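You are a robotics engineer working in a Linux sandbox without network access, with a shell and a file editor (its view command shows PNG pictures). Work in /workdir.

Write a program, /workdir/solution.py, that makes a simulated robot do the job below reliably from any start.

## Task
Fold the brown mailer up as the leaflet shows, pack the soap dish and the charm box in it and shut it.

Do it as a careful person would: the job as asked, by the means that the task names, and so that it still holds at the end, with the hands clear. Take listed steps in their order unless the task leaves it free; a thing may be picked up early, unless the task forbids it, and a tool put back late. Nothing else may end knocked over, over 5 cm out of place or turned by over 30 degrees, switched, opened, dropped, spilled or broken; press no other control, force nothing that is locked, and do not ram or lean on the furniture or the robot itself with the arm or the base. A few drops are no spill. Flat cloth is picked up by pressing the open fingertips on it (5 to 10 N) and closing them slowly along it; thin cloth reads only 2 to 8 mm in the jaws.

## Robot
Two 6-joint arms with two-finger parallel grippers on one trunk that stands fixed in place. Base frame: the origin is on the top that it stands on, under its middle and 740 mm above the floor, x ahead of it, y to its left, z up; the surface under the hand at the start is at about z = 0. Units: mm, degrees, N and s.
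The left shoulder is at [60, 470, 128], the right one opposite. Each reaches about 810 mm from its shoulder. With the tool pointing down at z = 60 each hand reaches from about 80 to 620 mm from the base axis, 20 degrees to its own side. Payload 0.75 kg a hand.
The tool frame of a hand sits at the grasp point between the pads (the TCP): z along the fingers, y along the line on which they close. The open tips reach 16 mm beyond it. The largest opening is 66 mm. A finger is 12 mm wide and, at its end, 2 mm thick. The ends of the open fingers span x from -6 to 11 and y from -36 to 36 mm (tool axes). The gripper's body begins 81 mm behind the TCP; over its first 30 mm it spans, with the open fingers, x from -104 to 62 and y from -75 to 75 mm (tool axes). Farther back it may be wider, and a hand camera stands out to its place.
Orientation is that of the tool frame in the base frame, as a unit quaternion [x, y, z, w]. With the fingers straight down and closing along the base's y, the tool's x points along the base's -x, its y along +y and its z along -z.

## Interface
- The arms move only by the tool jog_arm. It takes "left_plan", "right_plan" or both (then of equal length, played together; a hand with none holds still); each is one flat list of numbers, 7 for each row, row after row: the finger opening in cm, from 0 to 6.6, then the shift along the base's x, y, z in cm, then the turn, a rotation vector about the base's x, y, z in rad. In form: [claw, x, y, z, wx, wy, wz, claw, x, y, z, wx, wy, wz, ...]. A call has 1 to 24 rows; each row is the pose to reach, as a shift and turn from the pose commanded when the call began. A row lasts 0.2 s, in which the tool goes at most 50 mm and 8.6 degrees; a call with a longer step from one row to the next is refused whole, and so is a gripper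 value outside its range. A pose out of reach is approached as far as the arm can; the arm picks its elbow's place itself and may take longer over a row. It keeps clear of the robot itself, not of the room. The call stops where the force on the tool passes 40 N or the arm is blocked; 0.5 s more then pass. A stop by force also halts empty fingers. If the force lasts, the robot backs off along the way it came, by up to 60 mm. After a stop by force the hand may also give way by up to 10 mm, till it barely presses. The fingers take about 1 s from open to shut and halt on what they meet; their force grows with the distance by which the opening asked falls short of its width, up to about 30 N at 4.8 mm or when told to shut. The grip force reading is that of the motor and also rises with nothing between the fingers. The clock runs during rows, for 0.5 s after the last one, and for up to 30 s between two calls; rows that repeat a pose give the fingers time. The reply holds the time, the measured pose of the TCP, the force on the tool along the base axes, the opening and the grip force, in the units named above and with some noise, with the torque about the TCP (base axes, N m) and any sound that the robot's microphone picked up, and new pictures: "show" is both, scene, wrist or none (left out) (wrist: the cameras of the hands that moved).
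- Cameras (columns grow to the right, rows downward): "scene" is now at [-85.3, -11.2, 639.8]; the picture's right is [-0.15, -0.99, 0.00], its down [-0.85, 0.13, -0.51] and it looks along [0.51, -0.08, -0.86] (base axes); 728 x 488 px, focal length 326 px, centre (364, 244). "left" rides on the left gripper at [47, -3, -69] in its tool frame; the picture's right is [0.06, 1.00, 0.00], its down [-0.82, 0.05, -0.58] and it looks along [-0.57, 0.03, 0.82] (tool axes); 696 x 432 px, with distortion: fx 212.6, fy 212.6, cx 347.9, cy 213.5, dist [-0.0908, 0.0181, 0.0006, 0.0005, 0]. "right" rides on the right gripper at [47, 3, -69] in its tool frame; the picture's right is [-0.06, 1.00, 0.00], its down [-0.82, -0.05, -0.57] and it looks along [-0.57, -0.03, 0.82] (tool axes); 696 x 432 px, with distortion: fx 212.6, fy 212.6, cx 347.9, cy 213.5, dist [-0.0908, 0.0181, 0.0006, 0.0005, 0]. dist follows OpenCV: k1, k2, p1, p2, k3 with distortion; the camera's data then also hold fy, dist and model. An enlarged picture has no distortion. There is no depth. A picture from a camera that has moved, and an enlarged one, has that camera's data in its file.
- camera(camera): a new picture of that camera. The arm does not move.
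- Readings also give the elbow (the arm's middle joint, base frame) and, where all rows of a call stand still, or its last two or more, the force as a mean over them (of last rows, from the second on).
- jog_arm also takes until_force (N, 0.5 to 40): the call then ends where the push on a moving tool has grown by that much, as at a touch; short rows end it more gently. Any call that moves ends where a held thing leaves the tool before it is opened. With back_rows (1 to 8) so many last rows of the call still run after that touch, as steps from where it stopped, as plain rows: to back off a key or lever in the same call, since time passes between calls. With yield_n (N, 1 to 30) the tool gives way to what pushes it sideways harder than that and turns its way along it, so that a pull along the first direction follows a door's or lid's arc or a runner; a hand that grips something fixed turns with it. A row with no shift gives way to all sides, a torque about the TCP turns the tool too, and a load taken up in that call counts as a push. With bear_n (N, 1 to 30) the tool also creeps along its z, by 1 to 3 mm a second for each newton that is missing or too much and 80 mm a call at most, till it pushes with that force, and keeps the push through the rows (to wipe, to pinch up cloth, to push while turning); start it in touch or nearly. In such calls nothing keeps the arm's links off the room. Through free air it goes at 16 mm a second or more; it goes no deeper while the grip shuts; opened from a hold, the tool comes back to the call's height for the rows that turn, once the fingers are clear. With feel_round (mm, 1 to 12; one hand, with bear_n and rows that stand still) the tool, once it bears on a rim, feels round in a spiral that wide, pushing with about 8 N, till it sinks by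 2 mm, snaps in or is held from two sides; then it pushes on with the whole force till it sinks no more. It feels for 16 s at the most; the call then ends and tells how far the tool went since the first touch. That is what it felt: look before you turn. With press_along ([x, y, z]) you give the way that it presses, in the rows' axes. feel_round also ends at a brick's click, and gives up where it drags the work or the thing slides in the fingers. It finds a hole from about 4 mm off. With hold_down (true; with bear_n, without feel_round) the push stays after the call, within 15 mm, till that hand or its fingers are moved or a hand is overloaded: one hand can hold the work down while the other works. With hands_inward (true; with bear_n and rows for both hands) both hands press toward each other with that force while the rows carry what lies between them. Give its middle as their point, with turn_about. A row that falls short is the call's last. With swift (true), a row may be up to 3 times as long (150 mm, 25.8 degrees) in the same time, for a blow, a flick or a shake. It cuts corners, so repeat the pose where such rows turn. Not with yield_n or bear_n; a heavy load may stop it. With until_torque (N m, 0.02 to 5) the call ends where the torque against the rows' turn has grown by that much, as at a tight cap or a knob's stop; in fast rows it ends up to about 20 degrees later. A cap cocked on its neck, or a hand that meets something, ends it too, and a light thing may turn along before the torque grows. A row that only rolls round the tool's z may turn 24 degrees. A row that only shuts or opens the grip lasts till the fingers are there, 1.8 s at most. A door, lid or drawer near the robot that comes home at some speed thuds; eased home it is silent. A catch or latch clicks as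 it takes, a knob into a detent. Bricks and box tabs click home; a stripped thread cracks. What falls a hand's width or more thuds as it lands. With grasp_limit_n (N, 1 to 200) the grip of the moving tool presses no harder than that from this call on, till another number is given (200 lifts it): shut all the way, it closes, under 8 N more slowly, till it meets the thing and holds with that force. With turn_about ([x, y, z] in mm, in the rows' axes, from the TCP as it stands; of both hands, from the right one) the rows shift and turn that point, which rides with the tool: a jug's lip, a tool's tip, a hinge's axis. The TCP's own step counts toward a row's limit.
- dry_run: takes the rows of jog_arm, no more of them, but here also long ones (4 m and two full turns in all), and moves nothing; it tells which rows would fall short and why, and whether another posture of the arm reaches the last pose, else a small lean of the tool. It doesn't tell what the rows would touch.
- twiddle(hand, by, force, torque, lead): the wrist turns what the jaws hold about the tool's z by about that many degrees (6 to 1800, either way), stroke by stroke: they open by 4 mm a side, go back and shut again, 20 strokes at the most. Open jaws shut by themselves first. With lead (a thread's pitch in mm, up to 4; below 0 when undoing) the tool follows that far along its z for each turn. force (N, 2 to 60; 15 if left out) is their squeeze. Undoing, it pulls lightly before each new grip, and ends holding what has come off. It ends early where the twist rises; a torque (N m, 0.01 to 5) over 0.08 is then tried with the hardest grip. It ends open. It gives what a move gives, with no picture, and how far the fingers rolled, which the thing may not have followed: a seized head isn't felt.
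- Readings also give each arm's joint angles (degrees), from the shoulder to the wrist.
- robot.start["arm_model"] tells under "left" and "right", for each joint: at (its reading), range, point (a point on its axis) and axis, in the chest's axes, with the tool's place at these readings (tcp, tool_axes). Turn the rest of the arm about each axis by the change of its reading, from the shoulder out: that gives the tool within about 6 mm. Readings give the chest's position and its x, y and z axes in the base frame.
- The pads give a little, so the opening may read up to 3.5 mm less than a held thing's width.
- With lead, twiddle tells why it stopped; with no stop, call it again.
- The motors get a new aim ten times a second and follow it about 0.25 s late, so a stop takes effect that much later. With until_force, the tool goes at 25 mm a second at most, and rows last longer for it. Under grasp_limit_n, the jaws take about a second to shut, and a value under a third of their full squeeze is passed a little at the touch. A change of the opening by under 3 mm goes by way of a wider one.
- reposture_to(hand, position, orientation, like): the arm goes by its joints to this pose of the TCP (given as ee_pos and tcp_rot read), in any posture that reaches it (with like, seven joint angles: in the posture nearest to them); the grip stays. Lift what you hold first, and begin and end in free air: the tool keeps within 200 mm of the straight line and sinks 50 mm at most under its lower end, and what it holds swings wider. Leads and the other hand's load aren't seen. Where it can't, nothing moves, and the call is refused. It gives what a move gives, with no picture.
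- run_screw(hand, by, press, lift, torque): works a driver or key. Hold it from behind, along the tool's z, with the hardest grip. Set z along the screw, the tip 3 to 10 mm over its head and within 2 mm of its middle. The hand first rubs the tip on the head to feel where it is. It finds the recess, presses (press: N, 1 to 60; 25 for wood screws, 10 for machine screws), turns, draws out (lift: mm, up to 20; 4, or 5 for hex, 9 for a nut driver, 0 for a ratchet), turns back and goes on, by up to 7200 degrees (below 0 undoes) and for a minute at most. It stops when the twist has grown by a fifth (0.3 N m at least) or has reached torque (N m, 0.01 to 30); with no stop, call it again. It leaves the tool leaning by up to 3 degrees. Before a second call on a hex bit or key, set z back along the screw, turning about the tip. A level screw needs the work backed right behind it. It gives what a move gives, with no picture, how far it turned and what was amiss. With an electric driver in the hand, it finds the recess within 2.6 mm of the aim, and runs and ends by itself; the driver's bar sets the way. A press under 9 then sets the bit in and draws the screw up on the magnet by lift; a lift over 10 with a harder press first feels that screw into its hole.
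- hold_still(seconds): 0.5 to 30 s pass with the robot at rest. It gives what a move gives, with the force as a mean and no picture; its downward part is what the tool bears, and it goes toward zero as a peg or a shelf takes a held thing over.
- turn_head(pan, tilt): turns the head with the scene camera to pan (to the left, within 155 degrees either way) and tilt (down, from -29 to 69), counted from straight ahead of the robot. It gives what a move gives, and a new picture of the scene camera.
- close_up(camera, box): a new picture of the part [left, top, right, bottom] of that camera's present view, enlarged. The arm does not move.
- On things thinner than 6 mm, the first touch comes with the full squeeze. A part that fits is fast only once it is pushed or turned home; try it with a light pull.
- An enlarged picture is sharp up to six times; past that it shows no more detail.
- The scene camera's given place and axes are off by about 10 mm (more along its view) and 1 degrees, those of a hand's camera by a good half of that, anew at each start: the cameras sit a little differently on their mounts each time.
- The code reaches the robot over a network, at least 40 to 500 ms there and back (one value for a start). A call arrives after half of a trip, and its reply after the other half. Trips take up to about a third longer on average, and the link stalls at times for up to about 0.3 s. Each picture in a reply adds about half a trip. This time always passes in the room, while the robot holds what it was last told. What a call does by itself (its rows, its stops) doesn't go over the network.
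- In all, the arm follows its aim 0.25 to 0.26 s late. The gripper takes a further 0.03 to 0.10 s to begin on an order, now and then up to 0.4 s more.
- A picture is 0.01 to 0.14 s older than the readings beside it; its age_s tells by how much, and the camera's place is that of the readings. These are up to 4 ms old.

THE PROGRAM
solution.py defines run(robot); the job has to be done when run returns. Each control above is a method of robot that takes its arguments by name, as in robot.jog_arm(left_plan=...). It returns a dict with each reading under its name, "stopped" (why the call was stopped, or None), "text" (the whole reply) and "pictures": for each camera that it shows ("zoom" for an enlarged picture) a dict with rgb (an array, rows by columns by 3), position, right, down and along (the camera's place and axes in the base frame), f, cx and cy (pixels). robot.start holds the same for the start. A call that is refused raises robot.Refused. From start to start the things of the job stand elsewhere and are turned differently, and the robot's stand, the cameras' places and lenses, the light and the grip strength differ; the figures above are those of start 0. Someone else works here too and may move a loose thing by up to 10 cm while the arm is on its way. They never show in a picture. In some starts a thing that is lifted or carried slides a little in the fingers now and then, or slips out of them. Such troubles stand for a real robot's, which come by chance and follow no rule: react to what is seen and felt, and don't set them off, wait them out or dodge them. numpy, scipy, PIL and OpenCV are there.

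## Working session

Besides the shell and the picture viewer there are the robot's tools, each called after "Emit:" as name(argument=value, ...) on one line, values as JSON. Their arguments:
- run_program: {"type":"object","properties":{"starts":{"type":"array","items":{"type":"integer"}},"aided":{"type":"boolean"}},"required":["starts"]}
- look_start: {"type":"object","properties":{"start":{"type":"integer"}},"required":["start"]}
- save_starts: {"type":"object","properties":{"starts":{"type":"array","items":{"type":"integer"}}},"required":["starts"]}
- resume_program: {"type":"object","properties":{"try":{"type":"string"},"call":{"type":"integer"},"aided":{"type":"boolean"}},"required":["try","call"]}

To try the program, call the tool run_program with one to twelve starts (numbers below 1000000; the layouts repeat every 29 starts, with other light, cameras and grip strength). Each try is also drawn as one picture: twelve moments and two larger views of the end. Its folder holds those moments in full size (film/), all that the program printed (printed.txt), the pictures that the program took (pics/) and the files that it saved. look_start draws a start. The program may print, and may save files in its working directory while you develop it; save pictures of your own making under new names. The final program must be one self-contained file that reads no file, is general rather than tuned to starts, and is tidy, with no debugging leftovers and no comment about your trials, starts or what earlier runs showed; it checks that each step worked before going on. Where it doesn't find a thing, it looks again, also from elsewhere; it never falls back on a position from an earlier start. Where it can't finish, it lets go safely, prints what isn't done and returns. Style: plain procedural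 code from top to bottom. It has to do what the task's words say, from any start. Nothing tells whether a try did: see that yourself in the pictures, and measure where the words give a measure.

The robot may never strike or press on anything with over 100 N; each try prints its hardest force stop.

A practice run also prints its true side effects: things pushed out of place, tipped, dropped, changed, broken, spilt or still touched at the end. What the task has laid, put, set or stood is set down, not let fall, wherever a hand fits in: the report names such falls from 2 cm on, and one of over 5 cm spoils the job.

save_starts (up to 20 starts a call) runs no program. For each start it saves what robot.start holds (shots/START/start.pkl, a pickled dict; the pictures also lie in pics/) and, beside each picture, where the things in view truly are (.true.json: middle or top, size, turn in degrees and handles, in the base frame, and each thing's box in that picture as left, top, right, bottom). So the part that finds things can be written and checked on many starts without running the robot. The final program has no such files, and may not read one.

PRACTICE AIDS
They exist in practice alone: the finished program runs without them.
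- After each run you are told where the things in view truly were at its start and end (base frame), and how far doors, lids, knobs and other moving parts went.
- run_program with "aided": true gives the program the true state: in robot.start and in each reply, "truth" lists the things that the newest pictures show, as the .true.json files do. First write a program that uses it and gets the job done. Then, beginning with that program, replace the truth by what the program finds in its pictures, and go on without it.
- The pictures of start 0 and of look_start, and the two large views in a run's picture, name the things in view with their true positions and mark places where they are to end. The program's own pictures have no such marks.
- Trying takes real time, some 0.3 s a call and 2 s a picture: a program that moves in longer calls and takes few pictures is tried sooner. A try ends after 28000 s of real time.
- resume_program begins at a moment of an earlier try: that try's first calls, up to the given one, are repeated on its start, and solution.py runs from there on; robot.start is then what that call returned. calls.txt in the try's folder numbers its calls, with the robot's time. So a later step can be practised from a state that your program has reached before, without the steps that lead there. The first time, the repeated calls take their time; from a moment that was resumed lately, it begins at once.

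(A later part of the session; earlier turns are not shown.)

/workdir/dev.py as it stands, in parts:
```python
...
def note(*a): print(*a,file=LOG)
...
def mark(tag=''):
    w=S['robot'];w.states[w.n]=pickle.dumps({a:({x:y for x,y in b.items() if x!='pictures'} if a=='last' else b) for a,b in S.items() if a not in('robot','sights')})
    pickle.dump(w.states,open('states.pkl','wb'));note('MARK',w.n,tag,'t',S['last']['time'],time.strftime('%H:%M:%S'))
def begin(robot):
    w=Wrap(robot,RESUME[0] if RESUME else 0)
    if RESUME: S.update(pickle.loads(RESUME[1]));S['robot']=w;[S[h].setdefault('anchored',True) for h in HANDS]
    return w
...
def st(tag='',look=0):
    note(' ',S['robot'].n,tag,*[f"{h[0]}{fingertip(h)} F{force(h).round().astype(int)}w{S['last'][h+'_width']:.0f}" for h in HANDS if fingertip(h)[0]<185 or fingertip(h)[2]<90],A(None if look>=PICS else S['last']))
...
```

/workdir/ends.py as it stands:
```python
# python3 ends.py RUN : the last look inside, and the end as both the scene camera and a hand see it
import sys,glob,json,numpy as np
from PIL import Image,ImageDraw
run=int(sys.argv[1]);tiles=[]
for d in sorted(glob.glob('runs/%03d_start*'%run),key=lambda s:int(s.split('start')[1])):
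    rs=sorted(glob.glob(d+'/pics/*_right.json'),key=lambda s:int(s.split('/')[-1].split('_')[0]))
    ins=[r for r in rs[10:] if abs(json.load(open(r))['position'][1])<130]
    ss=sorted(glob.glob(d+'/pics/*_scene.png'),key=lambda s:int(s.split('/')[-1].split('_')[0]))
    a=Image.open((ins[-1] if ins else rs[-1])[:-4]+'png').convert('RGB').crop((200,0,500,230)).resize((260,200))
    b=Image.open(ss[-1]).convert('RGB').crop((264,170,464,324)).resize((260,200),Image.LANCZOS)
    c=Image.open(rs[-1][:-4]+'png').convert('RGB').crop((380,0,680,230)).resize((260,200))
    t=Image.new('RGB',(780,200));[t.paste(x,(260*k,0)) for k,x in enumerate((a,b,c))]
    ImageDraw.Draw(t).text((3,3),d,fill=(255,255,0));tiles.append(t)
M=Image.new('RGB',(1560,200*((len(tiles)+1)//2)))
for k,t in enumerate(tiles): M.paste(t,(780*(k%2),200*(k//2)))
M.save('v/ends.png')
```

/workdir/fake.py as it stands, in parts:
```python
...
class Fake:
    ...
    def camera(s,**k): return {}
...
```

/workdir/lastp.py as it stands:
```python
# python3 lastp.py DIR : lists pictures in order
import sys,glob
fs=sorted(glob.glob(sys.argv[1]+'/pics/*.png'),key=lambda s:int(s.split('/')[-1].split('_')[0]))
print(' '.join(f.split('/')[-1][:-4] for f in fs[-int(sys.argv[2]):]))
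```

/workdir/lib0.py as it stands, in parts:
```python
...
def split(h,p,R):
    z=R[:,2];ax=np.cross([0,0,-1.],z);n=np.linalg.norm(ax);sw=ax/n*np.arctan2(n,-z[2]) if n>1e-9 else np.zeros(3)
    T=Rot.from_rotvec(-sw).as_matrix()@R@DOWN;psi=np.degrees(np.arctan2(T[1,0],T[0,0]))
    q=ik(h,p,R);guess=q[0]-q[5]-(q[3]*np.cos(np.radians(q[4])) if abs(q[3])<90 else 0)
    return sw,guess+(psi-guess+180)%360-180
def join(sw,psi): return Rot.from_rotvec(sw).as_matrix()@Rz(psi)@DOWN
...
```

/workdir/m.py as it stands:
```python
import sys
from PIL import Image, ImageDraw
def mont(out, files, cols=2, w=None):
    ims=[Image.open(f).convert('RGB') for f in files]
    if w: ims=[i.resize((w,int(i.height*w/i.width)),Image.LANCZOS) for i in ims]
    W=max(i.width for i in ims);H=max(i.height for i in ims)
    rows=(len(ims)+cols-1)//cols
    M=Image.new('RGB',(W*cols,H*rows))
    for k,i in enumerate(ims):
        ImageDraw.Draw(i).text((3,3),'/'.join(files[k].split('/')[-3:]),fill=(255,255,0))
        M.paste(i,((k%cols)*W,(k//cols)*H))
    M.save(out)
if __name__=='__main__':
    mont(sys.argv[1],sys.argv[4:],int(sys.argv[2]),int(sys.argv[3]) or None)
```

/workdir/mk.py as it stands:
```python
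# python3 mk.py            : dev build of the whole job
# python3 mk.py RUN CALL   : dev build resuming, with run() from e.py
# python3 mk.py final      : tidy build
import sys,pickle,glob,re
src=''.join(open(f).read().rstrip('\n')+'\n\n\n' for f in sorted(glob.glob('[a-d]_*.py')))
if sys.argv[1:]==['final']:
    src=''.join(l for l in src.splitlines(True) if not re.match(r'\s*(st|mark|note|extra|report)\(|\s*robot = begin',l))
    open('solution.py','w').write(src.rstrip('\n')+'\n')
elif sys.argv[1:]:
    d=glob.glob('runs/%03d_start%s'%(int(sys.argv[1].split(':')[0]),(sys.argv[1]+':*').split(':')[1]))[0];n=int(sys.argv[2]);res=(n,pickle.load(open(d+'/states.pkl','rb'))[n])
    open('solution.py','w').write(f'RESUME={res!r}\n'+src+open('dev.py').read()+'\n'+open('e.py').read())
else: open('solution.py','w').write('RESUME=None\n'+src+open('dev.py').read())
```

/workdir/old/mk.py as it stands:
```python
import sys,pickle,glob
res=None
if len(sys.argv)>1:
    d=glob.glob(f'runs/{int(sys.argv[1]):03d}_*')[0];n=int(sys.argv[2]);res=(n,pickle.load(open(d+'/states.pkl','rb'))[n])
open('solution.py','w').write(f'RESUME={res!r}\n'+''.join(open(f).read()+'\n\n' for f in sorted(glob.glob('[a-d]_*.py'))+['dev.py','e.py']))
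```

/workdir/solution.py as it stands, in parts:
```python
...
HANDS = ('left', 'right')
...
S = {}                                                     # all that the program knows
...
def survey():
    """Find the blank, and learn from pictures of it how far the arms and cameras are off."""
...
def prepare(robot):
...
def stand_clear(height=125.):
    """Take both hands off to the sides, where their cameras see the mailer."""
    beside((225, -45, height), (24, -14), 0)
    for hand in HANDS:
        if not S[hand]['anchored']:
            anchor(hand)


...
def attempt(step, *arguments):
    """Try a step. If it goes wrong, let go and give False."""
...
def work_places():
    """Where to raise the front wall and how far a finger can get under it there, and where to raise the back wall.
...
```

View /workdir/v/a.png

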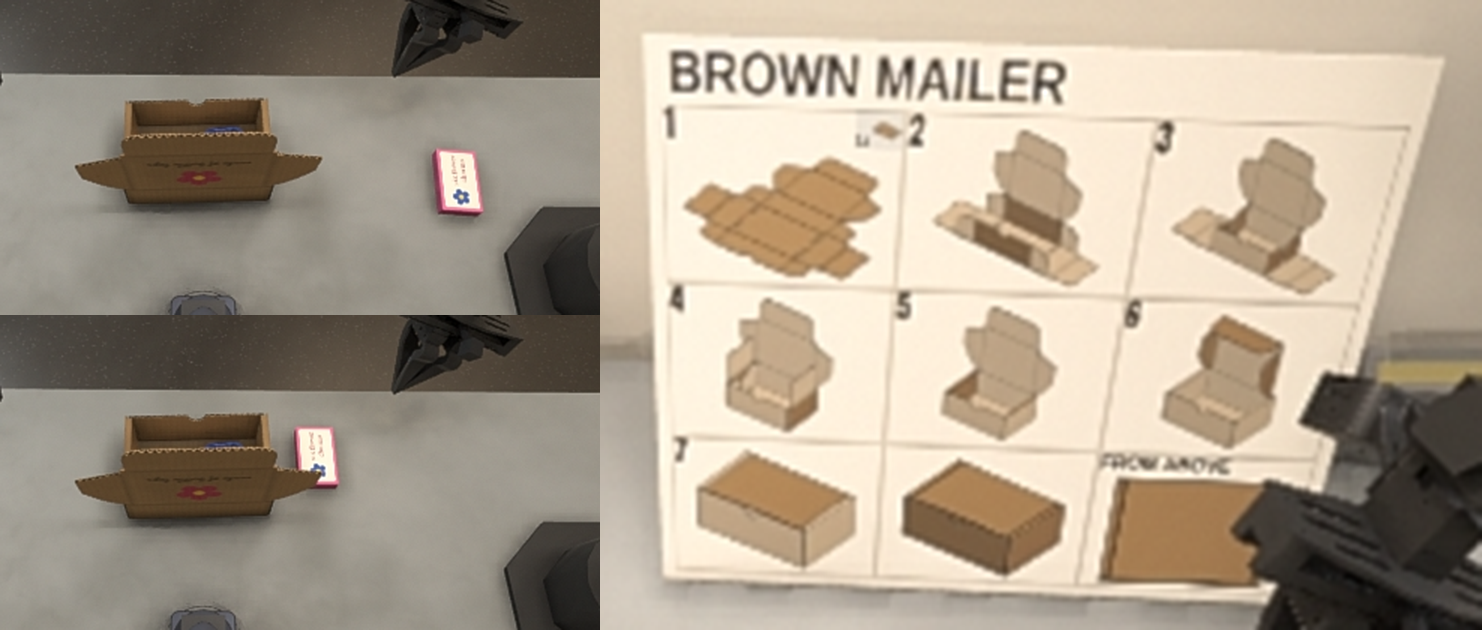

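Emit:
run_program(starts=[151,152,174,180,181])

```text
start 151: the program ran to its end; ended at 1077 s after 579 calls; force stops 0; side effects: none; picture: runs/107_start151/film.png
truly, at the start (base frame, mm): brown mailer middle [167.0, 60.0, 2.0], turned -51.0 degrees; soap dish middle [65.0, -316.0, 9.0], turned 140.0 degrees; brown mailer inside top [170.0, 62.0, 3.0], turned -51.0 degrees; charm box middle [143.0, 325.0, 9.0], turned 36.0 degrees; brown mailer right wall top middle [261.0, -58.0, 2.0], turned to 0.0 degrees (shut 90.0, open 0.0); brown mailer right inner wall middle [281.0, -83.0, 2.0], turned to 0.0 degrees (shut 90.0, open 0.0); brown mailer right outer wall middle [241.0, -32.0, 2.0], turned to -0.0 degrees (shut 90.0, open 0.0); brown mailer right back ear middle [301.0, 27.0, 2.0], turned to 0.0 degrees (shut 90.0, open 0.0); brown mailer right front ear middle [169.0, -79.0, 2.0], turned to -0.0 degrees (shut 90.0, open 0.0); leaflet middle [510.0, 13.0, 133.0], turned -93.0 degrees; brown mailer right lid wing middle [362.0, 90.0, 2.0], turned to 0.0 degrees (shut 90.0, open 0.0); brown mailer back wall middle [234.0, 114.0, 2.0], turned to -0.0 degrees (shut 90.0, open 0.0); brown mailer front wall middle [100.0, 6.0, 2.0], turned to 0.0 degrees (shut 90.0, open 0.0); brown mailer lid middle [299.0, 167.0, 2.0], turned to -0.0 degrees (shut 90.0, open 0.0); brown mailer left lid wing middle [238.0, 244.0, 2.0], turned to 0.0 degrees (shut 90.0, open 0.0); brown mailer tuck flap middle [362.0, 217.0, 2.0], turned to -0.0 degrees (shut 90.0, open 0.0)
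truly, at the end (base frame, mm): brown mailer middle [180.0, -1.0, 2.0], turned 89.0 degrees; brown mailer left wall top middle [178.0, -86.0, 61.0], turned to 84.7 degrees (shut 90.0, open 0.0); brown mailer right wall top middle [181.0, 84.0, 61.0], turned to 86.2 degrees (shut 90.0, open 0.0); brown mailer left outer wall middle [178.0, -90.0, 31.0], turned to 89.5 degrees (shut 90.0, open 0.0); brown mailer left inner wall middle [178.0, -82.0, 32.0], turned to 94.6 degrees (shut 90.0, open 0.0); brown mailer right outer wall middle [181.0, 87.0, 31.0], turned to 89.5 degrees (shut 90.0, open 0.0); brown mailer left lid wing middle [178.0, -75.0, 37.0], turned to 97.6 degrees (shut 90.0, open 0.0); brown mailer right inner wall middle [181.0, 80.0, 32.0], turned to 93.1 degrees (shut 90.0, open 0.0); brown mailer right lid wing middle [181.0, 72.0, 37.0], turned to 100.0 degrees (shut 90.0, open 0.0); brown mailer lid middle [179.0, -1.0, 58.0], turned to 91.1 degrees (shut 90.0, open 0.0); brown mailer front wall middle [236.0, -2.0, 31.0], turned to 89.1 degrees (shut 90.0, open 0.0); brown mailer back wall middle [124.0, 0.0, 31.0], turned to 91.3 degrees (shut 90.0, open 0.0); leaflet middle [510.0, 13.0, 133.0], turned -93.0 degrees; tape dispenser middle [535.0, -370.0, 36.0], turned -102.0 degrees; pen pot middle [560.0, 350.0, 49.0], turned -90.0 degrees; marbled canister middle [565.0, 480.0, 55.0], turned -98.0 degrees
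truly, parts that move: brown mailer right wall top turns from 90 (shut) to 0 (open) degrees: 0 at the start, 0 to 98.1 on the way, 86.2 at the end; brown mailer right inner wall turns from 90 (shut) to 0 (open) degrees: 0 at the start, 0 to 109.2 on the way, 93.1 at the end; brown mailer right outer wall turns from 90 (shut) to 0 (open) degrees: -0 at the start, -0 to 90.4 on the way, 89.5 at the end; brown mailer right back ear turns from 90 (shut) to 0 (open) degrees: 0 at the start, -26.1 to 148 on the way, 89.5 at the end; brown mailer right front ear turns from 90 (shut) to 0 (open) degrees: -0 at the start, -22.1 to 151 on the way, 89.5 at the end; brown mailer right lid wing turns from 90 (shut) to 0 (open) degrees: 0 at the start, -27.5 to 168.7 on the way, 100 at the end; brown mailer back wall turns from 90 (shut) to 0 (open) degrees: -0 at the start, -0.1 to 147.3 on the way, 91.3 at the end; brown mailer front wall turns from 90 (shut) to 0 (open) degrees: 0 at the start, 0 to 146.1 on the way, 89.1 at the end
The mailer is folded, packed and shut.

start 152: the program ran to its end; ended at 1110 s after 475 calls; force stops 0; side effects: none; picture: runs/107_start152/film.png
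truly, at the start (base frame, mm): brown mailer middle [118.0, -41.0, 2.0], turned 92.0 degrees; soap dish middle [221.0, 286.0, 9.0], turned -80.0 degrees; brown mailer inside top [114.0, -41.0, 3.0], turned 92.0 degrees; charm box middle [30.0, -337.0, 9.0], turned -8.0 degrees; brown mailer right front ear middle [199.0, 71.0, 2.0], turned to -0.0 degrees (shut 90.0, open 0.0); brown mailer front wall middle [204.0, -39.0, 2.0], turned to 0.0 degrees (shut 90.0, open 0.0); brown mailer left front ear middle [206.0, -149.0, 2.0], turned to -0.0 degrees (shut 90.0, open 0.0); brown mailer right outer wall middle [115.0, 77.0, 2.0], turned to -0.0 degrees (shut 90.0, open 0.0); brown mailer right wall top middle [114.0, 109.0, 2.0], turned to 0.0 degrees (shut 90.0, open 0.0); brown mailer right inner wall middle [113.0, 142.0, 2.0], turned to 0.0 degrees (shut 90.0, open 0.0); brown mailer left inner wall middle [124.0, -224.0, 2.0], turned to 0.0 degrees (shut 90.0, open 0.0); brown mailer left wall top middle [123.0, -192.0, 2.0], turned to 0.0 degrees (shut 90.0, open 0.0); brown mailer left outer wall middle [122.0, -159.0, 2.0], turned to -0.0 degrees (shut 90.0, open 0.0); brown mailer right back ear middle [30.0, 66.0, 2.0], turned to 0.0 degrees (shut 90.0, open 0.0); brown mailer back wall middle [32.0, -44.0, 2.0], turned to -0.0 degrees (shut 90.0, open 0.0); brown mailer left back ear middle [37.0, -154.0, 2.0], turned to 0.0 degrees (shut 90.0, open 0.0)
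truly, at the end (base frame, mm): brown mailer middle [207.0, -6.0, 2.0], turned 88.0 degrees; brown mailer left wall top middle [204.0, -91.0, 61.0], turned to 85.4 degrees (shut 90.0, open 0.0); brown mailer right wall top middle [210.0, 79.0, 61.0], turned to 86.0 degrees (shut 90.0, open 0.0); brown mailer left front ear middle [236.0, -92.0, 30.0], turned to 89.5 degrees (shut 90.0, open 0.0); brown mailer left outer wall middle [204.0, -95.0, 31.0], turned to 89.5 degrees (shut 90.0, open 0.0); brown mailer right front ear middle [242.0, 78.0, 30.0], turned to 89.5 degrees (shut 90.0, open 0.0); brown mailer left inner wall middle [204.0, -87.0, 32.0], turned to 93.9 degrees (shut 90.0, open 0.0); brown mailer right outer wall middle [210.0, 82.0, 31.0], turned to 89.5 degrees (shut 90.0, open 0.0); brown mailer left lid wing middle [201.0, -80.0, 37.0], turned to 97.8 degrees (shut 90.0, open 0.0); brown mailer right inner wall middle [210.0, 75.0, 32.0], turned to 93.3 degrees (shut 90.0, open 0.0); brown mailer right lid wing middle [206.0, 68.0, 37.0], turned to 97.6 degrees (shut 90.0, open 0.0); brown mailer lid middle [204.0, -6.0, 58.0], turned to 94.0 degrees (shut 90.0, open 0.0); brown mailer front wall middle [264.0, -8.0, 31.0], turned to 89.4 degrees (shut 90.0, open 0.0); brown mailer tuck flap middle [259.0, -8.0, 30.0], turned to 85.2 degrees (shut 90.0, open 0.0); brown mailer back wall middle [150.0, -4.0, 31.0], turned to 88.4 degrees (shut 90.0, open 0.0)
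truly, parts that move: brown mailer right front ear turns from 90 (shut) to 0 (open) degrees: -0 at the start, -31.2 to 152.7 on the way, 89.5 at the end; brown mailer front wall turns from 90 (shut) to 0 (open) degrees: 0 at the start, 0 to 149.4 on the way, 89.4 at the end; brown mailer left front ear turns from 90 (shut) to 0 (open) degrees: -0 at the start, -31.2 to 151.7 on the way, 89.5 at the end; brown mailer right outer wall turns from 90 (shut) to 0 (open) degrees: -0 at the start, -0 to 90.5 on the way, 89.5 at the end; brown mailer right wall top turns from 90 (shut) to 0 (open) degrees: 0 at the start, 0 to 98.4 on the way, 86 at the end; brown mailer right inner wall turns from 90 (shut) to 0 (open) degrees: 0 at the start, 0 to 101.6 on the way, 93.3 at the end; brown mailer left inner wall turns from 90 (shut) to 0 (open) degrees: 0 at the start, -0.1 to 110.4 on the way, 93.9 at the end; brown mailer left wall top turns from 90 (shut) to 0 (open) degrees: 0 at the start, 0 to 97.7 on the way, 85.4 at the end
The mailer is folded, packed and shut.

start 174: the program ran to its end; ended at 550 s after 291 calls; force stops 1, the hardest at 40 N; side effects: none; picture: runs/107_start174/film.png
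truly, at the start (base frame, mm): brown mailer middle [99.0, -143.0, 2.0], turned -97.0 degrees; soap dish middle [310.0, -415.0, 9.0], turned 176.0 degrees; brown mailer inside top [103.0, -143.0, 3.0], turned -97.0 degrees; charm box middle [183.0, 131.0, 9.0], turned -167.0 degrees; marbled canister middle [555.0, 495.0, 55.0], turned -89.0 degrees; marbled canister middle [565.0, 380.0, 55.0], turned -98.0 degrees; folded teal t-shirt middle [355.0, 656.0, 30.0], turned -89.0 degrees; brown mailer right lid wing middle [257.0, -261.0, 2.0], turned to 0.0 degrees (shut 90.0, open 0.0); folded teal t-shirt middle [361.0, 662.0, 10.0], turned -91.0 degrees; brown mailer right back ear middle [170.0, -262.0, 2.0], turned to 0.0 degrees (shut 90.0, open 0.0); pen pot middle [560.0, 250.0, 49.0], turned -90.0 degrees; tape dispenser middle [535.0, -470.0, 36.0], turned -102.0 degrees; brown mailer right inner wall middle [77.0, -324.0, 2.0], turned to 0.0 degrees (shut 90.0, open 0.0); brown mailer right wall top middle [81.0, -292.0, 2.0], turned to 0.0 degrees (shut 90.0, open 0.0); brown mailer tuck flap middle [348.0, -173.0, 2.0], turned to -0.0 degrees (shut 90.0, open 0.0); brown mailer lid middle [268.0, -163.0, 2.0], turned to -0.0 degrees (shut 90.0, open 0.0)
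truly, at the end (base frame, mm): brown mailer middle [86.0, 29.0, 2.0], turned -140.0 degrees; soap dish middle [310.0, -415.0, 9.0], turned 176.0 degrees; brown mailer inside top [89.0, 26.0, 3.0], turned -140.0 degrees; charm box middle [250.0, 346.0, 9.0], turned 162.0 degrees; brown mailer tuck flap middle [248.0, -163.0, 2.0], turned to 0.4 degrees (shut 90.0, open 0.0); brown mailer left inner wall middle [226.0, 147.0, 2.0], turned to 0.2 degrees (shut 90.0, open 0.0); brown mailer left wall top middle [201.0, 126.0, 2.0], turned to -0.0 degrees (shut 90.0, open 0.0); brown mailer left front ear middle [116.0, 164.0, 2.0], turned to 0.0 degrees (shut 90.0, open 0.0); brown mailer left outer wall middle [176.0, 105.0, 2.0], turned to -0.0 degrees (shut 90.0, open 0.0); brown mailer right lid wing middle [121.0, -166.0, 2.0], turned to 0.4 degrees (shut 90.0, open 0.0); brown mailer lid middle [196.0, -102.0, 2.0], turned to 0.1 degrees (shut 90.0, open 0.0); brown mailer left lid wing middle [264.0, -45.0, 20.0], turned to 58.7 degrees (shut 90.0, open 0.0); brown mailer left back ear middle [225.0, 35.0, 2.0], turned to 0.6 degrees (shut 90.0, open 0.0); leaflet middle [518.0, -127.0, 133.0], turned -91.0 degrees; brown mailer back wall middle [142.0, -37.0, 2.0], turned to -0.1 degrees (shut 90.0, open 0.0); brown mailer right back ear middle [57.0, -107.0, 2.0], turned to 0.3 degrees (shut 90.0, open 0.0)
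truly, parts that move: brown mailer right lid wing turns from 90 (shut) to 0 (open) degrees: 0 at the start, 0 to 0.4 on the way, 0.4 at the end; brown mailer right back ear turns from 90 (shut) to 0 (open) degrees: 0 at the start, 0 to 0.3 on the way, 0.3 at the end; brown mailer right inner wall turns from 90 (shut) to 0 (open) degrees: 0 at the start, 0 to 0 on the way, 0 at the end; brown mailer right wall top turns from 90 (shut) to 0 (open) degrees: 0 at the start, 0 to 0.3 on the way, 0.2 at the end; brown mailer tuck flap turns from 90 (shut) to 0 (open) degrees: -0 at the start, -0 to 0.4 on the way, 0.4 at the end; brown mailer lid turns from 90 (shut) to 0 (open) degrees: -0 at the start, -0 to 6.6 on the way, 0.1 at the end; brown mailer right outer wall turns from 90 (shut) to 0 (open) degrees: -0 at the start, -0 to -0 on the way, -0 at the end; brown mailer back wall turns from 90 (shut) to 0 (open) degrees: -0 at the start, -0.1 to -0 on the way, -0.1 at the end
A step has to be done again: a hand was stopped.
A step has to be done again: the edge of a flap kept slipping off the finger.
A step has to be done again: the edge of a flap kept slipping off the finger.
A step has to be done again: the edge of a flap kept slipping off the finger.
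A step has to be done again: the front wall slipped out.
A step has to be done again: the edge of a flap kept slipping off the finger.
Stopped, since it was not possible to raise the front wall. Not done: folding the mailer, packing the soap dish and the charm box, shutting the mailer.

start 180: the program ran to its end; ended at 1128 s after 559 calls; force stops 0; side effects: none; picture: runs/107_start180/film.png
truly, at the start (base frame, mm): brown mailer middle [167.0, 60.0, 2.0], turned -51.0 degrees; soap dish middle [65.0, -316.0, 9.0], turned 140.0 degrees; brown mailer inside top [170.0, 62.0, 3.0], turned -51.0 degrees; charm box middle [143.0, 325.0, 9.0], turned 36.0 degrees; brown mailer right wall top middle [261.0, -58.0, 2.0], turned to 0.0 degrees (shut 90.0, open 0.0); brown mailer right inner wall middle [281.0, -83.0, 2.0], turned to 0.0 degrees (shut 90.0, open 0.0); brown mailer right outer wall middle [241.0, -32.0, 2.0], turned to -0.0 degrees (shut 90.0, open 0.0); brown mailer right back ear middle [301.0, 27.0, 2.0], turned to 0.0 degrees (shut 90.0, open 0.0); brown mailer right front ear middle [169.0, -79.0, 2.0], turned to -0.0 degrees (shut 90.0, open 0.0); leaflet middle [510.0, 13.0, 133.0], turned -93.0 degrees; brown mailer right lid wing middle [362.0, 90.0, 2.0], turned to 0.0 degrees (shut 90.0, open 0.0); brown mailer back wall middle [234.0, 114.0, 2.0], turned to -0.0 degrees (shut 90.0, open 0.0); brown mailer tuck flap middle [362.0, 217.0, 2.0], turned to -0.0 degrees (shut 90.0, open 0.0); brown mailer front wall middle [100.0, 6.0, 2.0], turned to 0.0 degrees (shut 90.0, open 0.0); brown mailer left lid wing middle [238.0, 244.0, 2.0], turned to 0.0 degrees (shut 90.0, open 0.0); pen pot middle [560.0, 350.0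, 49.0], turned -90.0 degrees
truly, at the end (base frame, mm): brown mailer left wall top middle [182.0, -83.0, 61.0], turned to 84.6 degrees (shut 90.0, open 0.0); brown mailer right wall top middle [179.0, 87.0, 61.0], turned to 85.4 degrees (shut 90.0, open 0.0); brown mailer left outer wall middle [182.0, -86.0, 31.0], turned to 89.5 degrees (shut 90.0, open 0.0); brown mailer left inner wall middle [182.0, -79.0, 32.0], turned to 94.7 degrees (shut 90.0, open 0.0); brown mailer right outer wall middle [179.0, 91.0, 31.0], turned to 89.5 degrees (shut 90.0, open 0.0); brown mailer left lid wing middle [182.0, -71.0, 37.0], turned to 100.9 degrees (shut 90.0, open 0.0); brown mailer right inner wall middle [179.0, 84.0, 32.0], turned to 93.8 degrees (shut 90.0, open 0.0); brown mailer right lid wing middle [179.0, 76.0, 37.0], turned to 97.3 degrees (shut 90.0, open 0.0); brown mailer lid middle [180.0, 2.0, 58.0], turned to 91.1 degrees (shut 90.0, open 0.0); brown mailer front wall middle [238.0, 3.0, 31.0], turned to 89.1 degrees (shut 90.0, open 0.0); brown mailer back wall middle [125.0, 1.0, 31.0], turned to 91.3 degrees (shut 90.0, open 0.0); tape dispenser middle [535.0, -370.0, 36.0], turned -102.0 degrees; leaflet middle [510.0, 13.0, 133.0], turned -93.0 degrees; pen pot middle [560.0, 350.0, 49.0], turned -90.0 degrees; marbled canister middle [565.0, 480.0, 55.0], turned -98.0 degrees
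truly, parts that move: brown mailer right wall top turns from 90 (shut) to 0 (open) degrees: 0 at the start, 0 to 98.9 on the way, 85.4 at the end; brown mailer right inner wall turns from 90 (shut) to 0 (open) degrees: 0 at the start, 0 to 107.6 on the way, 93.8 at the end; brown mailer right outer wall turns from 90 (shut) to 0 (open) degrees: -0 at the start, -0 to 90.4 on the way, 89.5 at the end; brown mailer right back ear turns from 90 (shut) to 0 (open) degrees: 0 at the start, -26.8 to 146.1 on the way, 89.5 at the end; brown mailer right front ear turns from 90 (shut) to 0 (open) degrees: -0 at the start, -30.9 to 152.4 on the way, 89.5 at the end; brown mailer right lid wing turns from 90 (shut) to 0 (open) degrees: 0 at the start, -27.9 to 164.4 on the way, 97.3 at the end; brown mailer back wall turns from 90 (shut) to 0 (open) degrees: -0 at the start, -0.1 to 147.5 on the way, 91.3 at the end; brown mailer tuck flap turns from 90 (shut) to 0 (open) degrees: -0 at the start, -1.1 to 115.9 on the way, 88.5 at the end
The mailer is folded, packed and shut.

start 181: the program ran to its end; ended at 1032 s after 465 calls; force stops 0; side effects: none; picture: runs/107_start181/film.png
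truly, at the start (base frame, mm): brown mailer middle [118.0, -41.0, 2.0], turned 92.0 degrees; soap dish middle [221.0, 286.0, 9.0], turned -80.0 degrees; brown mailer inside top [114.0, -41.0, 3.0], turned 92.0 degrees; charm box middle [30.0, -337.0, 9.0], turned -8.0 degrees; brown mailer front wall middle [204.0, -39.0, 2.0], turned to 0.0 degrees (shut 90.0, open 0.0); brown mailer right front ear middle [199.0, 71.0, 2.0], turned to -0.0 degrees (shut 90.0, open 0.0); brown mailer left front ear middle [206.0, -149.0, 2.0], turned to -0.0 degrees (shut 90.0, open 0.0); brown mailer right outer wall middle [115.0, 77.0, 2.0], turned to -0.0 degrees (shut 90.0, open 0.0); brown mailer right wall top middle [114.0, 109.0, 2.0], turned to 0.0 degrees (shut 90.0, open 0.0); brown mailer right inner wall middle [113.0, 142.0, 2.0], turned to 0.0 degrees (shut 90.0, open 0.0); brown mailer left outer wall middle [122.0, -159.0, 2.0], turned to -0.0 degrees (shut 90.0, open 0.0); brown mailer back wall middle [32.0, -44.0, 2.0], turned to -0.0 degrees (shut 90.0, open 0.0); brown mailer right back ear middle [30.0, 66.0, 2.0], turned to 0.0 degrees (shut 90.0, open 0.0); brown mailer left wall top middle [123.0, -192.0, 2.0], turned to 0.0 degrees (shut 90.0, open 0.0); brown mailer left inner wall middle [124.0, -224.0, 2.0], turned to 0.0 degrees (shut 90.0, open 0.0); brown mailer left back ear middle [37.0, -154.0, 2.0], turned to 0.0 degrees (shut 90.0, open 0.0)
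truly, at the end (base frame, mm): brown mailer left wall top middle [207.0, -87.0, 61.0], turned to 85.9 degrees (shut 90.0, open 0.0); brown mailer right wall top middle [217.0, 83.0, 61.0], turned to 86.4 degrees (shut 90.0, open 0.0); brown mailer left front ear middle [239.0, -89.0, 30.0], turned to 89.5 degrees (shut 90.0, open 0.0); brown mailer right front ear middle [248.0, 81.0, 30.0], turned to 89.5 degrees (shut 90.0, open 0.0); brown mailer left outer wall middle [207.0, -91.0, 31.0], turned to 89.5 degrees (shut 90.0, open 0.0); brown mailer right outer wall middle [217.0, 86.0, 31.0], turned to 89.5 degrees (shut 90.0, open 0.0); brown mailer left inner wall middle [208.0, -83.0, 32.0], turned to 93.4 degrees (shut 90.0, open 0.0); brown mailer right inner wall middle [216.0, 79.0, 32.0], turned to 92.9 degrees (shut 90.0, open 0.0); brown mailer right lid wing middle [211.0, 73.0, 37.0], turned to 96.5 degrees (shut 90.0, open 0.0); brown mailer left lid wing middle [203.0, -75.0, 37.0], turned to 99.6 degrees (shut 90.0, open 0.0); brown mailer lid middle [207.0, -2.0, 58.0], turned to 95.3 degrees (shut 90.0, open 0.0); brown mailer front wall middle [269.0, -5.0, 31.0], turned to 89.1 degrees (shut 90.0, open 0.0); brown mailer back wall middle [154.0, 1.0, 31.0], turned to 87.0 degrees (shut 90.0, open 0.0)
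truly, parts that move: brown mailer front wall turns from 90 (shut) to 0 (open) degrees: 0 at the start, 0 to 149.2 on the way, 89.1 at the end; brown mailer right front ear turns from 90 (shut) to 0 (open) degrees: -0 at the start, -30.3 to 149.8 on the way, 89.5 at the end; brown mailer left front ear turns from 90 (shut) to 0 (open) degrees: -0 at the start, -30.3 to 149.4 on the way, 89.5 at the end; brown mailer right outer wall turns from 90 (shut) to 0 (open) degrees: -0 at the start, -0 to 90.4 on the way, 89.5 at the end; brown mailer right wall top turns from 90 (shut) to 0 (open) degrees: 0 at the start, 0 to 98.3 on the way, 86.4 at the end; brown mailer right inner wall turns from 90 (shut) to 0 (open) degrees: 0 at the start, 0 to 107.1 on the way, 92.9 at the end; brown mailer left outer wall turns from 90 (shut) to 0 (open) degrees: -0 at the start, -0 to 90.5 on the way, 89.5 at the end; brown mailer back wall turns from 90 (shut) to 0 (open) degrees: -0 at the start, -0.1 to 148.2 on the way, 87 at the end
The mailer is folded, packed and shut.
```

```bash
cd /workdir && python3 lastp.py runs/107_start174 200 | cut -c1-1500; sed -n '1,110p' runs/107_start174/calls.txt | awk '{printf "%s:%s:%s ",$1,$2,substr($4,1,3)}'; python3 ends.py 107
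```

```text
000_scene 000_left 000_right 005_scene 006_scene 008_left 009_right 012_left 013_right 016_left 017_right 019_left 020_right 023_left 024_right 027_left 028_right 031_scene 032_scene 033_left 034_right 036_scene 037_scene 038_scene 039_scene 041_left 049_scene 060_scene 061_left 062_right 064_scene 065_left 066_right 067_scene 068_scene 070_scene 071_left 072_right 080_scene 081_left 082_right 090_scene 091_left 092_right 137_scene 138_left 139_right 146_scene 147_left 148_right 154_scene 155_left 156_right 198_scene 199_left 200_right 239_scene 240_left 241_right 278_scene 279_left 280_right 286_scene 287_left 288_right 324_scene 325_left 326_right
1:0.9:rep 2:1.9:rep 3:6.1:jog 4:7.6:tur 5:8.1:cam 6:10.7:jog 7:11.0:cam 8:11.5:cam 9:16.2:jog 10:16.6:cam 11:17.1:cam 12:21.8:jog 13:22.2:cam 14:22.7:cam 15:25.2:jog 16:25.5:cam 17:26.0:cam 18:30.4:jog 19:30.7:cam 20:31.2:cam 21:36.2:jog 22:36.5:cam 23:37.0:cam 24:44.3:jog 25:44.8:cam 26:45.3:cam 27:45.8:cam 28:46.3:cam 29:48.9:jog 30:50.6:tur 31:51.1:cam 32:52.9:tur 33:53.4:cam 34:56.1:jog 35:56.4:cam 36:59.1:jog 37:60.7:jog 38:65.5:jog 39:67.6:jog 40:70.3:jog 41:70.7:cam 42:73.3:jog 43:74.7:jog 44:76.0:jog 45:78.3:jog 46:80.3:jog 47:82.7:jog 48:83.8:rep 49:84.9:rep 50:85.3:cam 51:85.9:cam 52:86.4:cam 53:89.8:jog 54:90.2:cam 55:90.7:cam 56:91.3:cam 57:92.3:cam 58:92.8:cam 59:94.7:jog 60:95.0:cam 61:95.6:cam 62:96.2:cam 63:98.8:jog 64:100.1:jog 65:104.0:jog 66:106.0:jog 67:107.8:jog 68:108.1:cam 69:108.7:cam 70:109.3:cam 71:112.7:jog 72:114.1:jog 73:116.6:jog 74:118.7:jog 75:120.3:jog 76:120.7:cam 77:121.3:cam 78:121.8:cam 79:128.0:jog 80:130.7:jog 81:131.8:jog 82:136.8:jog 83:138.1:jog 84:139.3:jog 85:141.8:jog 86:144.1:jog 87:145.8:jog 88:147.3:jog 89:148.5:jog 90:149.7:jog 91:152.2:jog 92:154.2:jog 93:155.8:jog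 94:157.4:jog 95:158.6:jog 96:159.9:jog 97:162.5:jog 98:164.7:jog 99:166.4:jog 100:167.9:jog 101:169.1:jog 102:170.4:jog 103:172.9:jog 104:174.9:jog 105:176.6:jog 106:178.2:jog 107:179.4:jog 108:180.7:jog 109:183.2:jog 110:185.2:jog 
```

View /workdir/runs/107_start174/film.png

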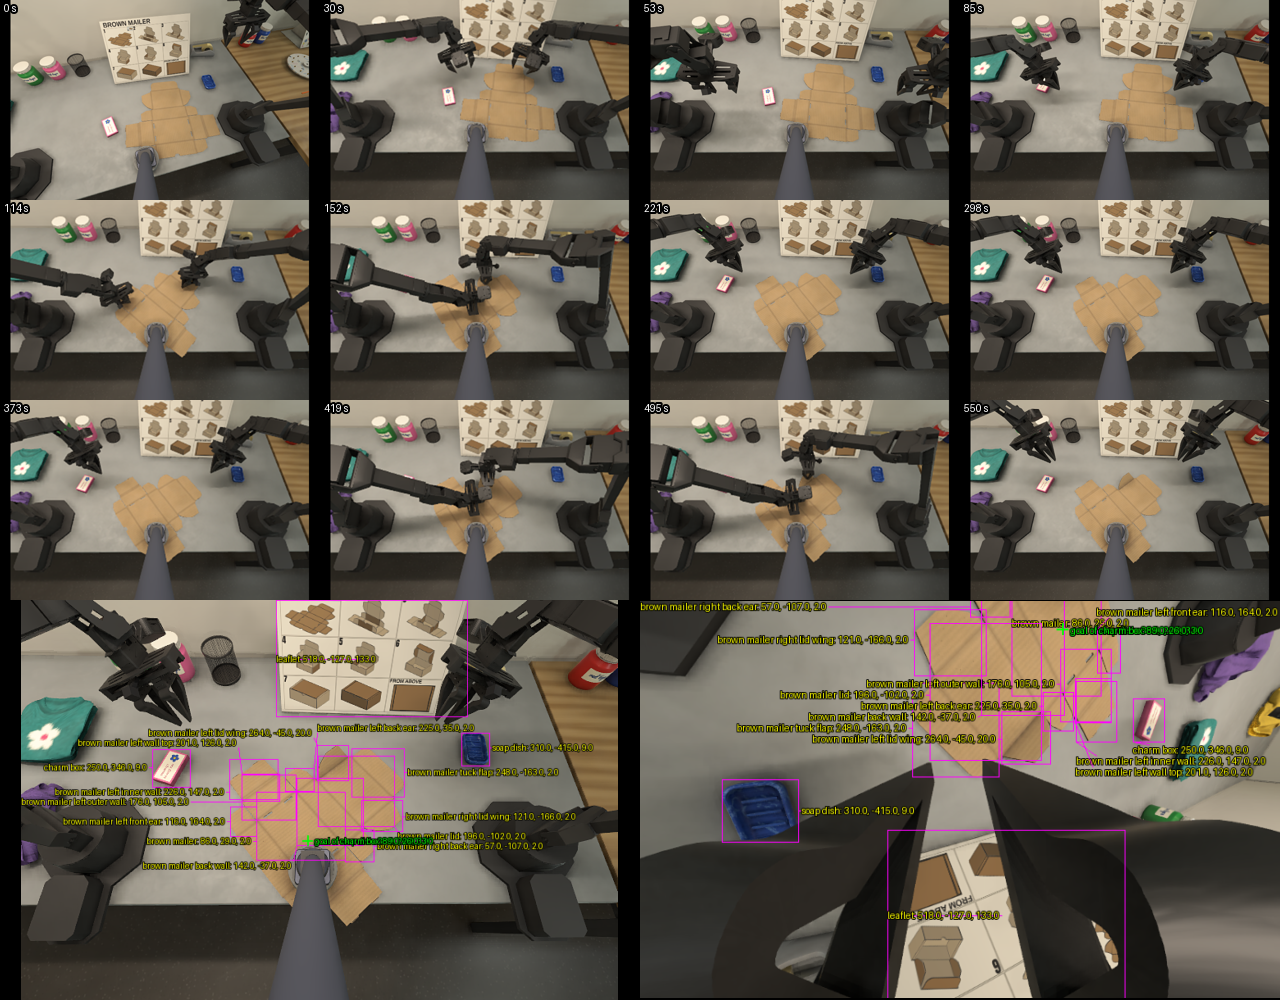

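```bash
cd /workdir && sed -n '34,56p' runs/106_start145/calls.txt | awk '{printf "%s:%s:%s ",$1,$2,substr($4,1,3)}'; echo; cat > e2.py <<'EOF'


def run(robot):
    robot = begin(robot)
    prepare(robot)
    survey()
    mark('surveyed')
    stand_clear()
    work_places()
    _stop = break_off
    def tell(why):
        note('STOP', S['last']['text'][:1500])
        note({h: (S[h]['aim']['at'], S[h]['errors']) for h in HANDS})
        for c in ('scene',) + HANDS: S['robot'].camera(camera=c)
        _stop(why)
    globals()['break_off'] = tell
    attempt(turn_round)
    st('end', 2)
EOF
python3 mk.py && cat e2.py >> solution.py
```

```text
34:51.6:jog 35:53.5:jog 36:56.0:jog 37:56.2:cam 38:58.6:jog 39:59.7:jog 40:62.9:jog 41:65.0:jog 42:66.5:jog 43:66.6:cam 44:67.0:cam 45:67.3:cam 46:68.1:cam 47:68.4:cam 48:71.4:jog 49:72.5:jog 50:76.4:jog 51:78.5:jog 52:81.2:jog 53:81.4:cam 54:81.7:cam 55:82.0:cam 56:82.9:cam 
```

Emit:
run_program(starts=[174], aided=true)

```text
start 174: the program ran to its end; ended at 155 s after 90 calls; force stops 0; side effects: none; picture: runs/108_start174/film.png
truly, at the start (base frame, mm): brown mailer middle [99.0, -143.0, 2.0], turned -97.0 degrees; soap dish middle [310.0, -415.0, 9.0], turned 176.0 degrees; brown mailer inside top [103.0, -143.0, 3.0], turned -97.0 degrees; charm box middle [183.0, 131.0, 9.0], turned -167.0 degrees; marbled canister middle [555.0, 495.0, 55.0], turned -89.0 degrees; marbled canister middle [565.0, 380.0, 55.0], turned -98.0 degrees; folded teal t-shirt middle [355.0, 656.0, 30.0], turned -89.0 degrees; brown mailer right lid wing middle [257.0, -261.0, 2.0], turned to 0.0 degrees (shut 90.0, open 0.0); folded teal t-shirt middle [361.0, 662.0, 10.0], turned -91.0 degrees; brown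 mailer right back ear middle [170.0, -262.0, 2.0], turned to 0.0 degrees (shut 90.0, open 0.0); pen pot middle [560.0, 250.0, 49.0], turned -90.0 degrees; tape dispenser middle [535.0, -470.0, 36.0], turned -102.0 degrees; brown mailer right inner wall middle [77.0, -324.0, 2.0], turned to 0.0 degrees (shut 90.0, open 0.0); brown mailer right wall top middle [81.0, -292.0, 2.0], turned to 0.0 degrees (shut 90.0, open 0.0); brown mailer tuck flap middle [348.0, -173.0, 2.0], turned to -0.0 degrees (shut 90.0, open 0.0); brown mailer lid middle [268.0, -163.0, 2.0], turned to -0.0 degrees (shut 90.0, open 0.0)
truly, at the end (base frame, mm): brown mailer middle [164.0, 2.0, 2.0], turned 113.0 degrees; soap dish middle [310.0, -415.0, 9.0], turned 176.0 degrees; brown mailer inside top [161.0, 1.0, 3.0], turned 113.0 degrees; charm box middle [249.0, 346.0, 9.0], turned 162.0 degrees; brown mailer left inner wall middle [237.0, -166.0, 2.0], turned to 0.0 degrees (shut 90.0, open 0.0); brown mailer left wall top middle [224.0, -136.0, 2.0], turned to 0.1 degrees (shut 90.0, open 0.0); brown mailer right front ear middle [198.0, 137.0, 2.0], turned to 0.2 degrees (shut 90.0, open 0.0); brown mailer right inner wall middle [91.0, 170.0, 2.0], turned to 0.0 degrees (shut 90.0, open 0.0); brown mailer left outer wall middle [211.0, -106.0, 2.0], turned to 0.0 degrees (shut 90.0, open 0.0); brown mailer right wall top middle [104.0, 140.0, 2.0], turned to 0.1 degrees (shut 90.0, open 0.0); brown mailer left back ear middle [130.0, -132.0, 2.0], turned to 0.2 degrees (shut 90.0, open 0.0); brown mailer right outer wall middle [117.0, 110.0, 2.0], turned to 0.0 degrees (shut 90.0, open 0.0); brown mailer left front ear middle [286.0, -65.0, 2.0], turned to 0.1 degrees (shut 90.0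, open 0.0); brown mailer front wall middle [243.0, 36.0, 2.0], turned to 0.0 degrees (shut 90.0, open 0.0); brown mailer left lid wing middle [47.0, -157.0, 2.0], turned to 0.2 degrees (shut 90.0, open 0.0); brown mailer right back ear middle [43.0, 69.0, 2.0], turned to 0.3 degrees (shut 90.0, open 0.0)
truly, parts that move: brown mailer right lid wing turns from 90 (shut) to 0 (open) degrees: 0 at the start, 0 to 0.2 on the way, 0.2 at the end; brown mailer right back ear turns from 90 (shut) to 0 (open) degrees: 0 at the start, 0 to 0.3 on the way, 0.3 at the end; brown mailer right inner wall turns from 90 (shut) to 0 (open) degrees: 0 at the start, 0 to 0 on the way, 0 at the end; brown mailer right wall top turns from 90 (shut) to 0 (open) degrees: 0 at the start, 0 to 0.1 on the way, 0.1 at the end; brown mailer tuck flap turns from 90 (shut) to 0 (open) degrees: -0 at the start, -0 to -0 on the way, 0 at the end; brown mailer lid turns from 90 (shut) to 0 (open) degrees: -0 at the start, -0 to 0.1 on the way, 0 at the end; brown mailer right outer wall turns from 90 (shut) to 0 (open) degrees: -0 at the start, -0 to 0.1 on the way, 0 at the end; brown mailer back wall turns from 90 (shut) to 0 (open) degrees: -0 at the start, -0 to -0 on the way, -0 at the end
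```

```bash
cd /workdir && cp old/c14/solution_B.py solution.py; cut -c1-210 runs/108_start174/log.txt | head -24; sed -n '24,50p' runs/108_start174/calls.txt | awk '{printf "%s:%s:%s ",$1,$2,substr($4,1,3)}'; python3 m.py v/a.png 3 500 runs/107_start174/pics/{049_scene,060_scene,061_left}.png
```

```text
[ 110.7 -134.5  -96.5] {'left': (array([ 1. , -0. , -0.1, -2.1, -0.6,  3. ,  5.7,  9.8,  0.5, -1.5,  3. , -4.8,  0.1, -0.3,  0.2]), np.float64(0.9671480144404332)), 'right': (array([ 0. ,  0. , -0.2,  0.9, -1.2
MARK 23 surveyed t 36.2 13:50:40
edge inf
   seen charm box [185.  131.   13.7] [186.2 131.1  14.1]
  37 drag l[281.9  49.9  18.8] F[ 1  0 10]w0  [(99, -143, 2, -97.0, 0)]
  43 down l[97.2  0.8  3.3] F[ 3  0 10]w0 r[97.1  1.1  2.1] F[ 8  1 15]w0  [(99, -143, 2, -97.0, 0)]
  44 slid l[96.4  0.4  3.8] F[-2 -1  4]w0 r[96.8  1.1  3. ] F[5 1 5]w0  [(96, -5, 2, -97.0, 0)]
   loc [ 98.8  -6.2 263.3] [ 0.4 -6.2 -0.2] [10  2  2] front=5 back=-0 | Z=2 [(96, -5, 2, -97.0, 0)]
  53 down l[96.  -1.4  3.5] F[ 5  0 12]w0 r[97.2  1.1  3. ] F[ 1 -1  6]w0  [(96, -5, 2, -97.0, 0)]
  54 slid l[96.7 -2.1  3.6] F[1 4 5]w0 r[96.2 -0.3  3.4] F[ 0 -3  6]w0  [(100, -5, 2, -139.0, 0)]
   loc [102.9  -5.4 221.3] [ 4.7 -5.4 13. ] [13  2  2] front=-0 back=-1 | Z=2 [(100, -4, 2, -139.0, 0)]
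  63 down l[96.3 -1.8  3.5] F[ 1  0 11]w0 r[94.9  4.1  2.7] F[ 4  3 13]w0 Z=2 [(100, -4, 2, -139.0, 0)]
  64 slid l[96.  -1.   3.7] F[0 3 5]w0 r[95.6  0.3  2.8] F[ 2 -3  6]w0 Z=2 [(144, 0, 2, -176.0, 0)]
   loc [146.6  -1.3 184.1] [-4.4 -1.3 17.8] [15  2  1] front=-1 back=-2 | Z=2 [(144, 0, 2, -176.0, 0)]
  73 down l[96.5 -1.4  3.4] F[ 3 -1 10]w0 r[96.4  3.   3. ] F[2 0 6]w0 Z=2 [(144, 0, 2, -176.0, 0)]
  74 slid l[96.2 -0.6  3.6] F[1 4 6]w0 r[96.4 -0.9  3.1] F[ 3 -3  6]w0 Z=2 [(165, 0, 2, 151.0, 0)]
   loc [168.3   0.4 150.7] [ 6.2  0.4 21.6] [7 3 3] front=-1 back=-1 |  [(165, 1, 2, 150.0, 0)]
  83 down l[96.9 -1.5  3.5] F[ 6 -1 12]w0 r[94.9  2.2  2.7] F[2 0 9]w0 Z=2 [(165, 1, 2, 150.0, 0)]
  84 slid l[97.  -1.7  3.7] F[1 3 5]w0 r[96.   0.9  3.1] F[ 1 -4  4]w0 Z=2 [(164, 2, 2, 114.0, 0)]
   loc [167.6   1.9 114. ] [-3.5  1.9 18.3] [14  2  2] front=-2 back=-2 |  [(164, 2, 2, 113.0, 0)]
  89 end  [(164, 2, 2, 113.0, 0)]
24:44.5:jog 25:44.9:cam 26:45.5:cam 27:46.1:cam 28:46.7:cam 29:49.2:jog 30:50.8:tur 31:51.4:cam 32:53.3:tur 33:53.8:cam 34:56.5:jog 35:56.9:cam 36:59.6:jog 37:61.1:jog 38:65.9:jog 39:68.0:jog 40:70.7:jog 41:71.1:cam 42:73.8:jog 43:75.1:jog 44:78.3:jog 45:80.5:jog 46:82.2:jog 47:82.6:cam 48:83.3:cam 49:83.8:cam 50:85.0:cam 
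```

View /workdir/v/a.png

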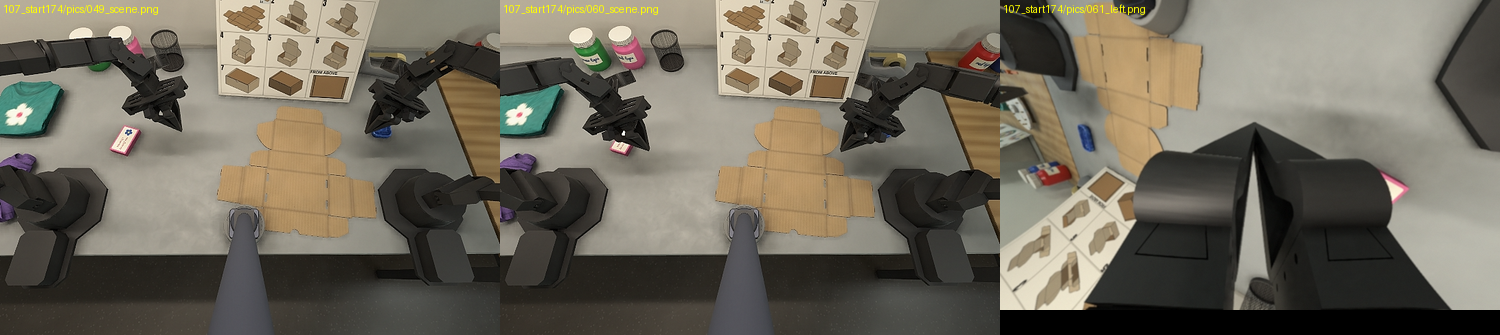

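```bash
cd /workdir && cat > solution.py <<'EOF'
def run(robot):
    print('\n'.join(l[:260] for l in robot.start['text'].split('\n') if not l.startswith(('truth', 'chest', 'head')))[:2200])
    for c in ('scene', 'left', 'right'):
        robot.camera(camera=c)
EOF
```

```text
(no output)
```

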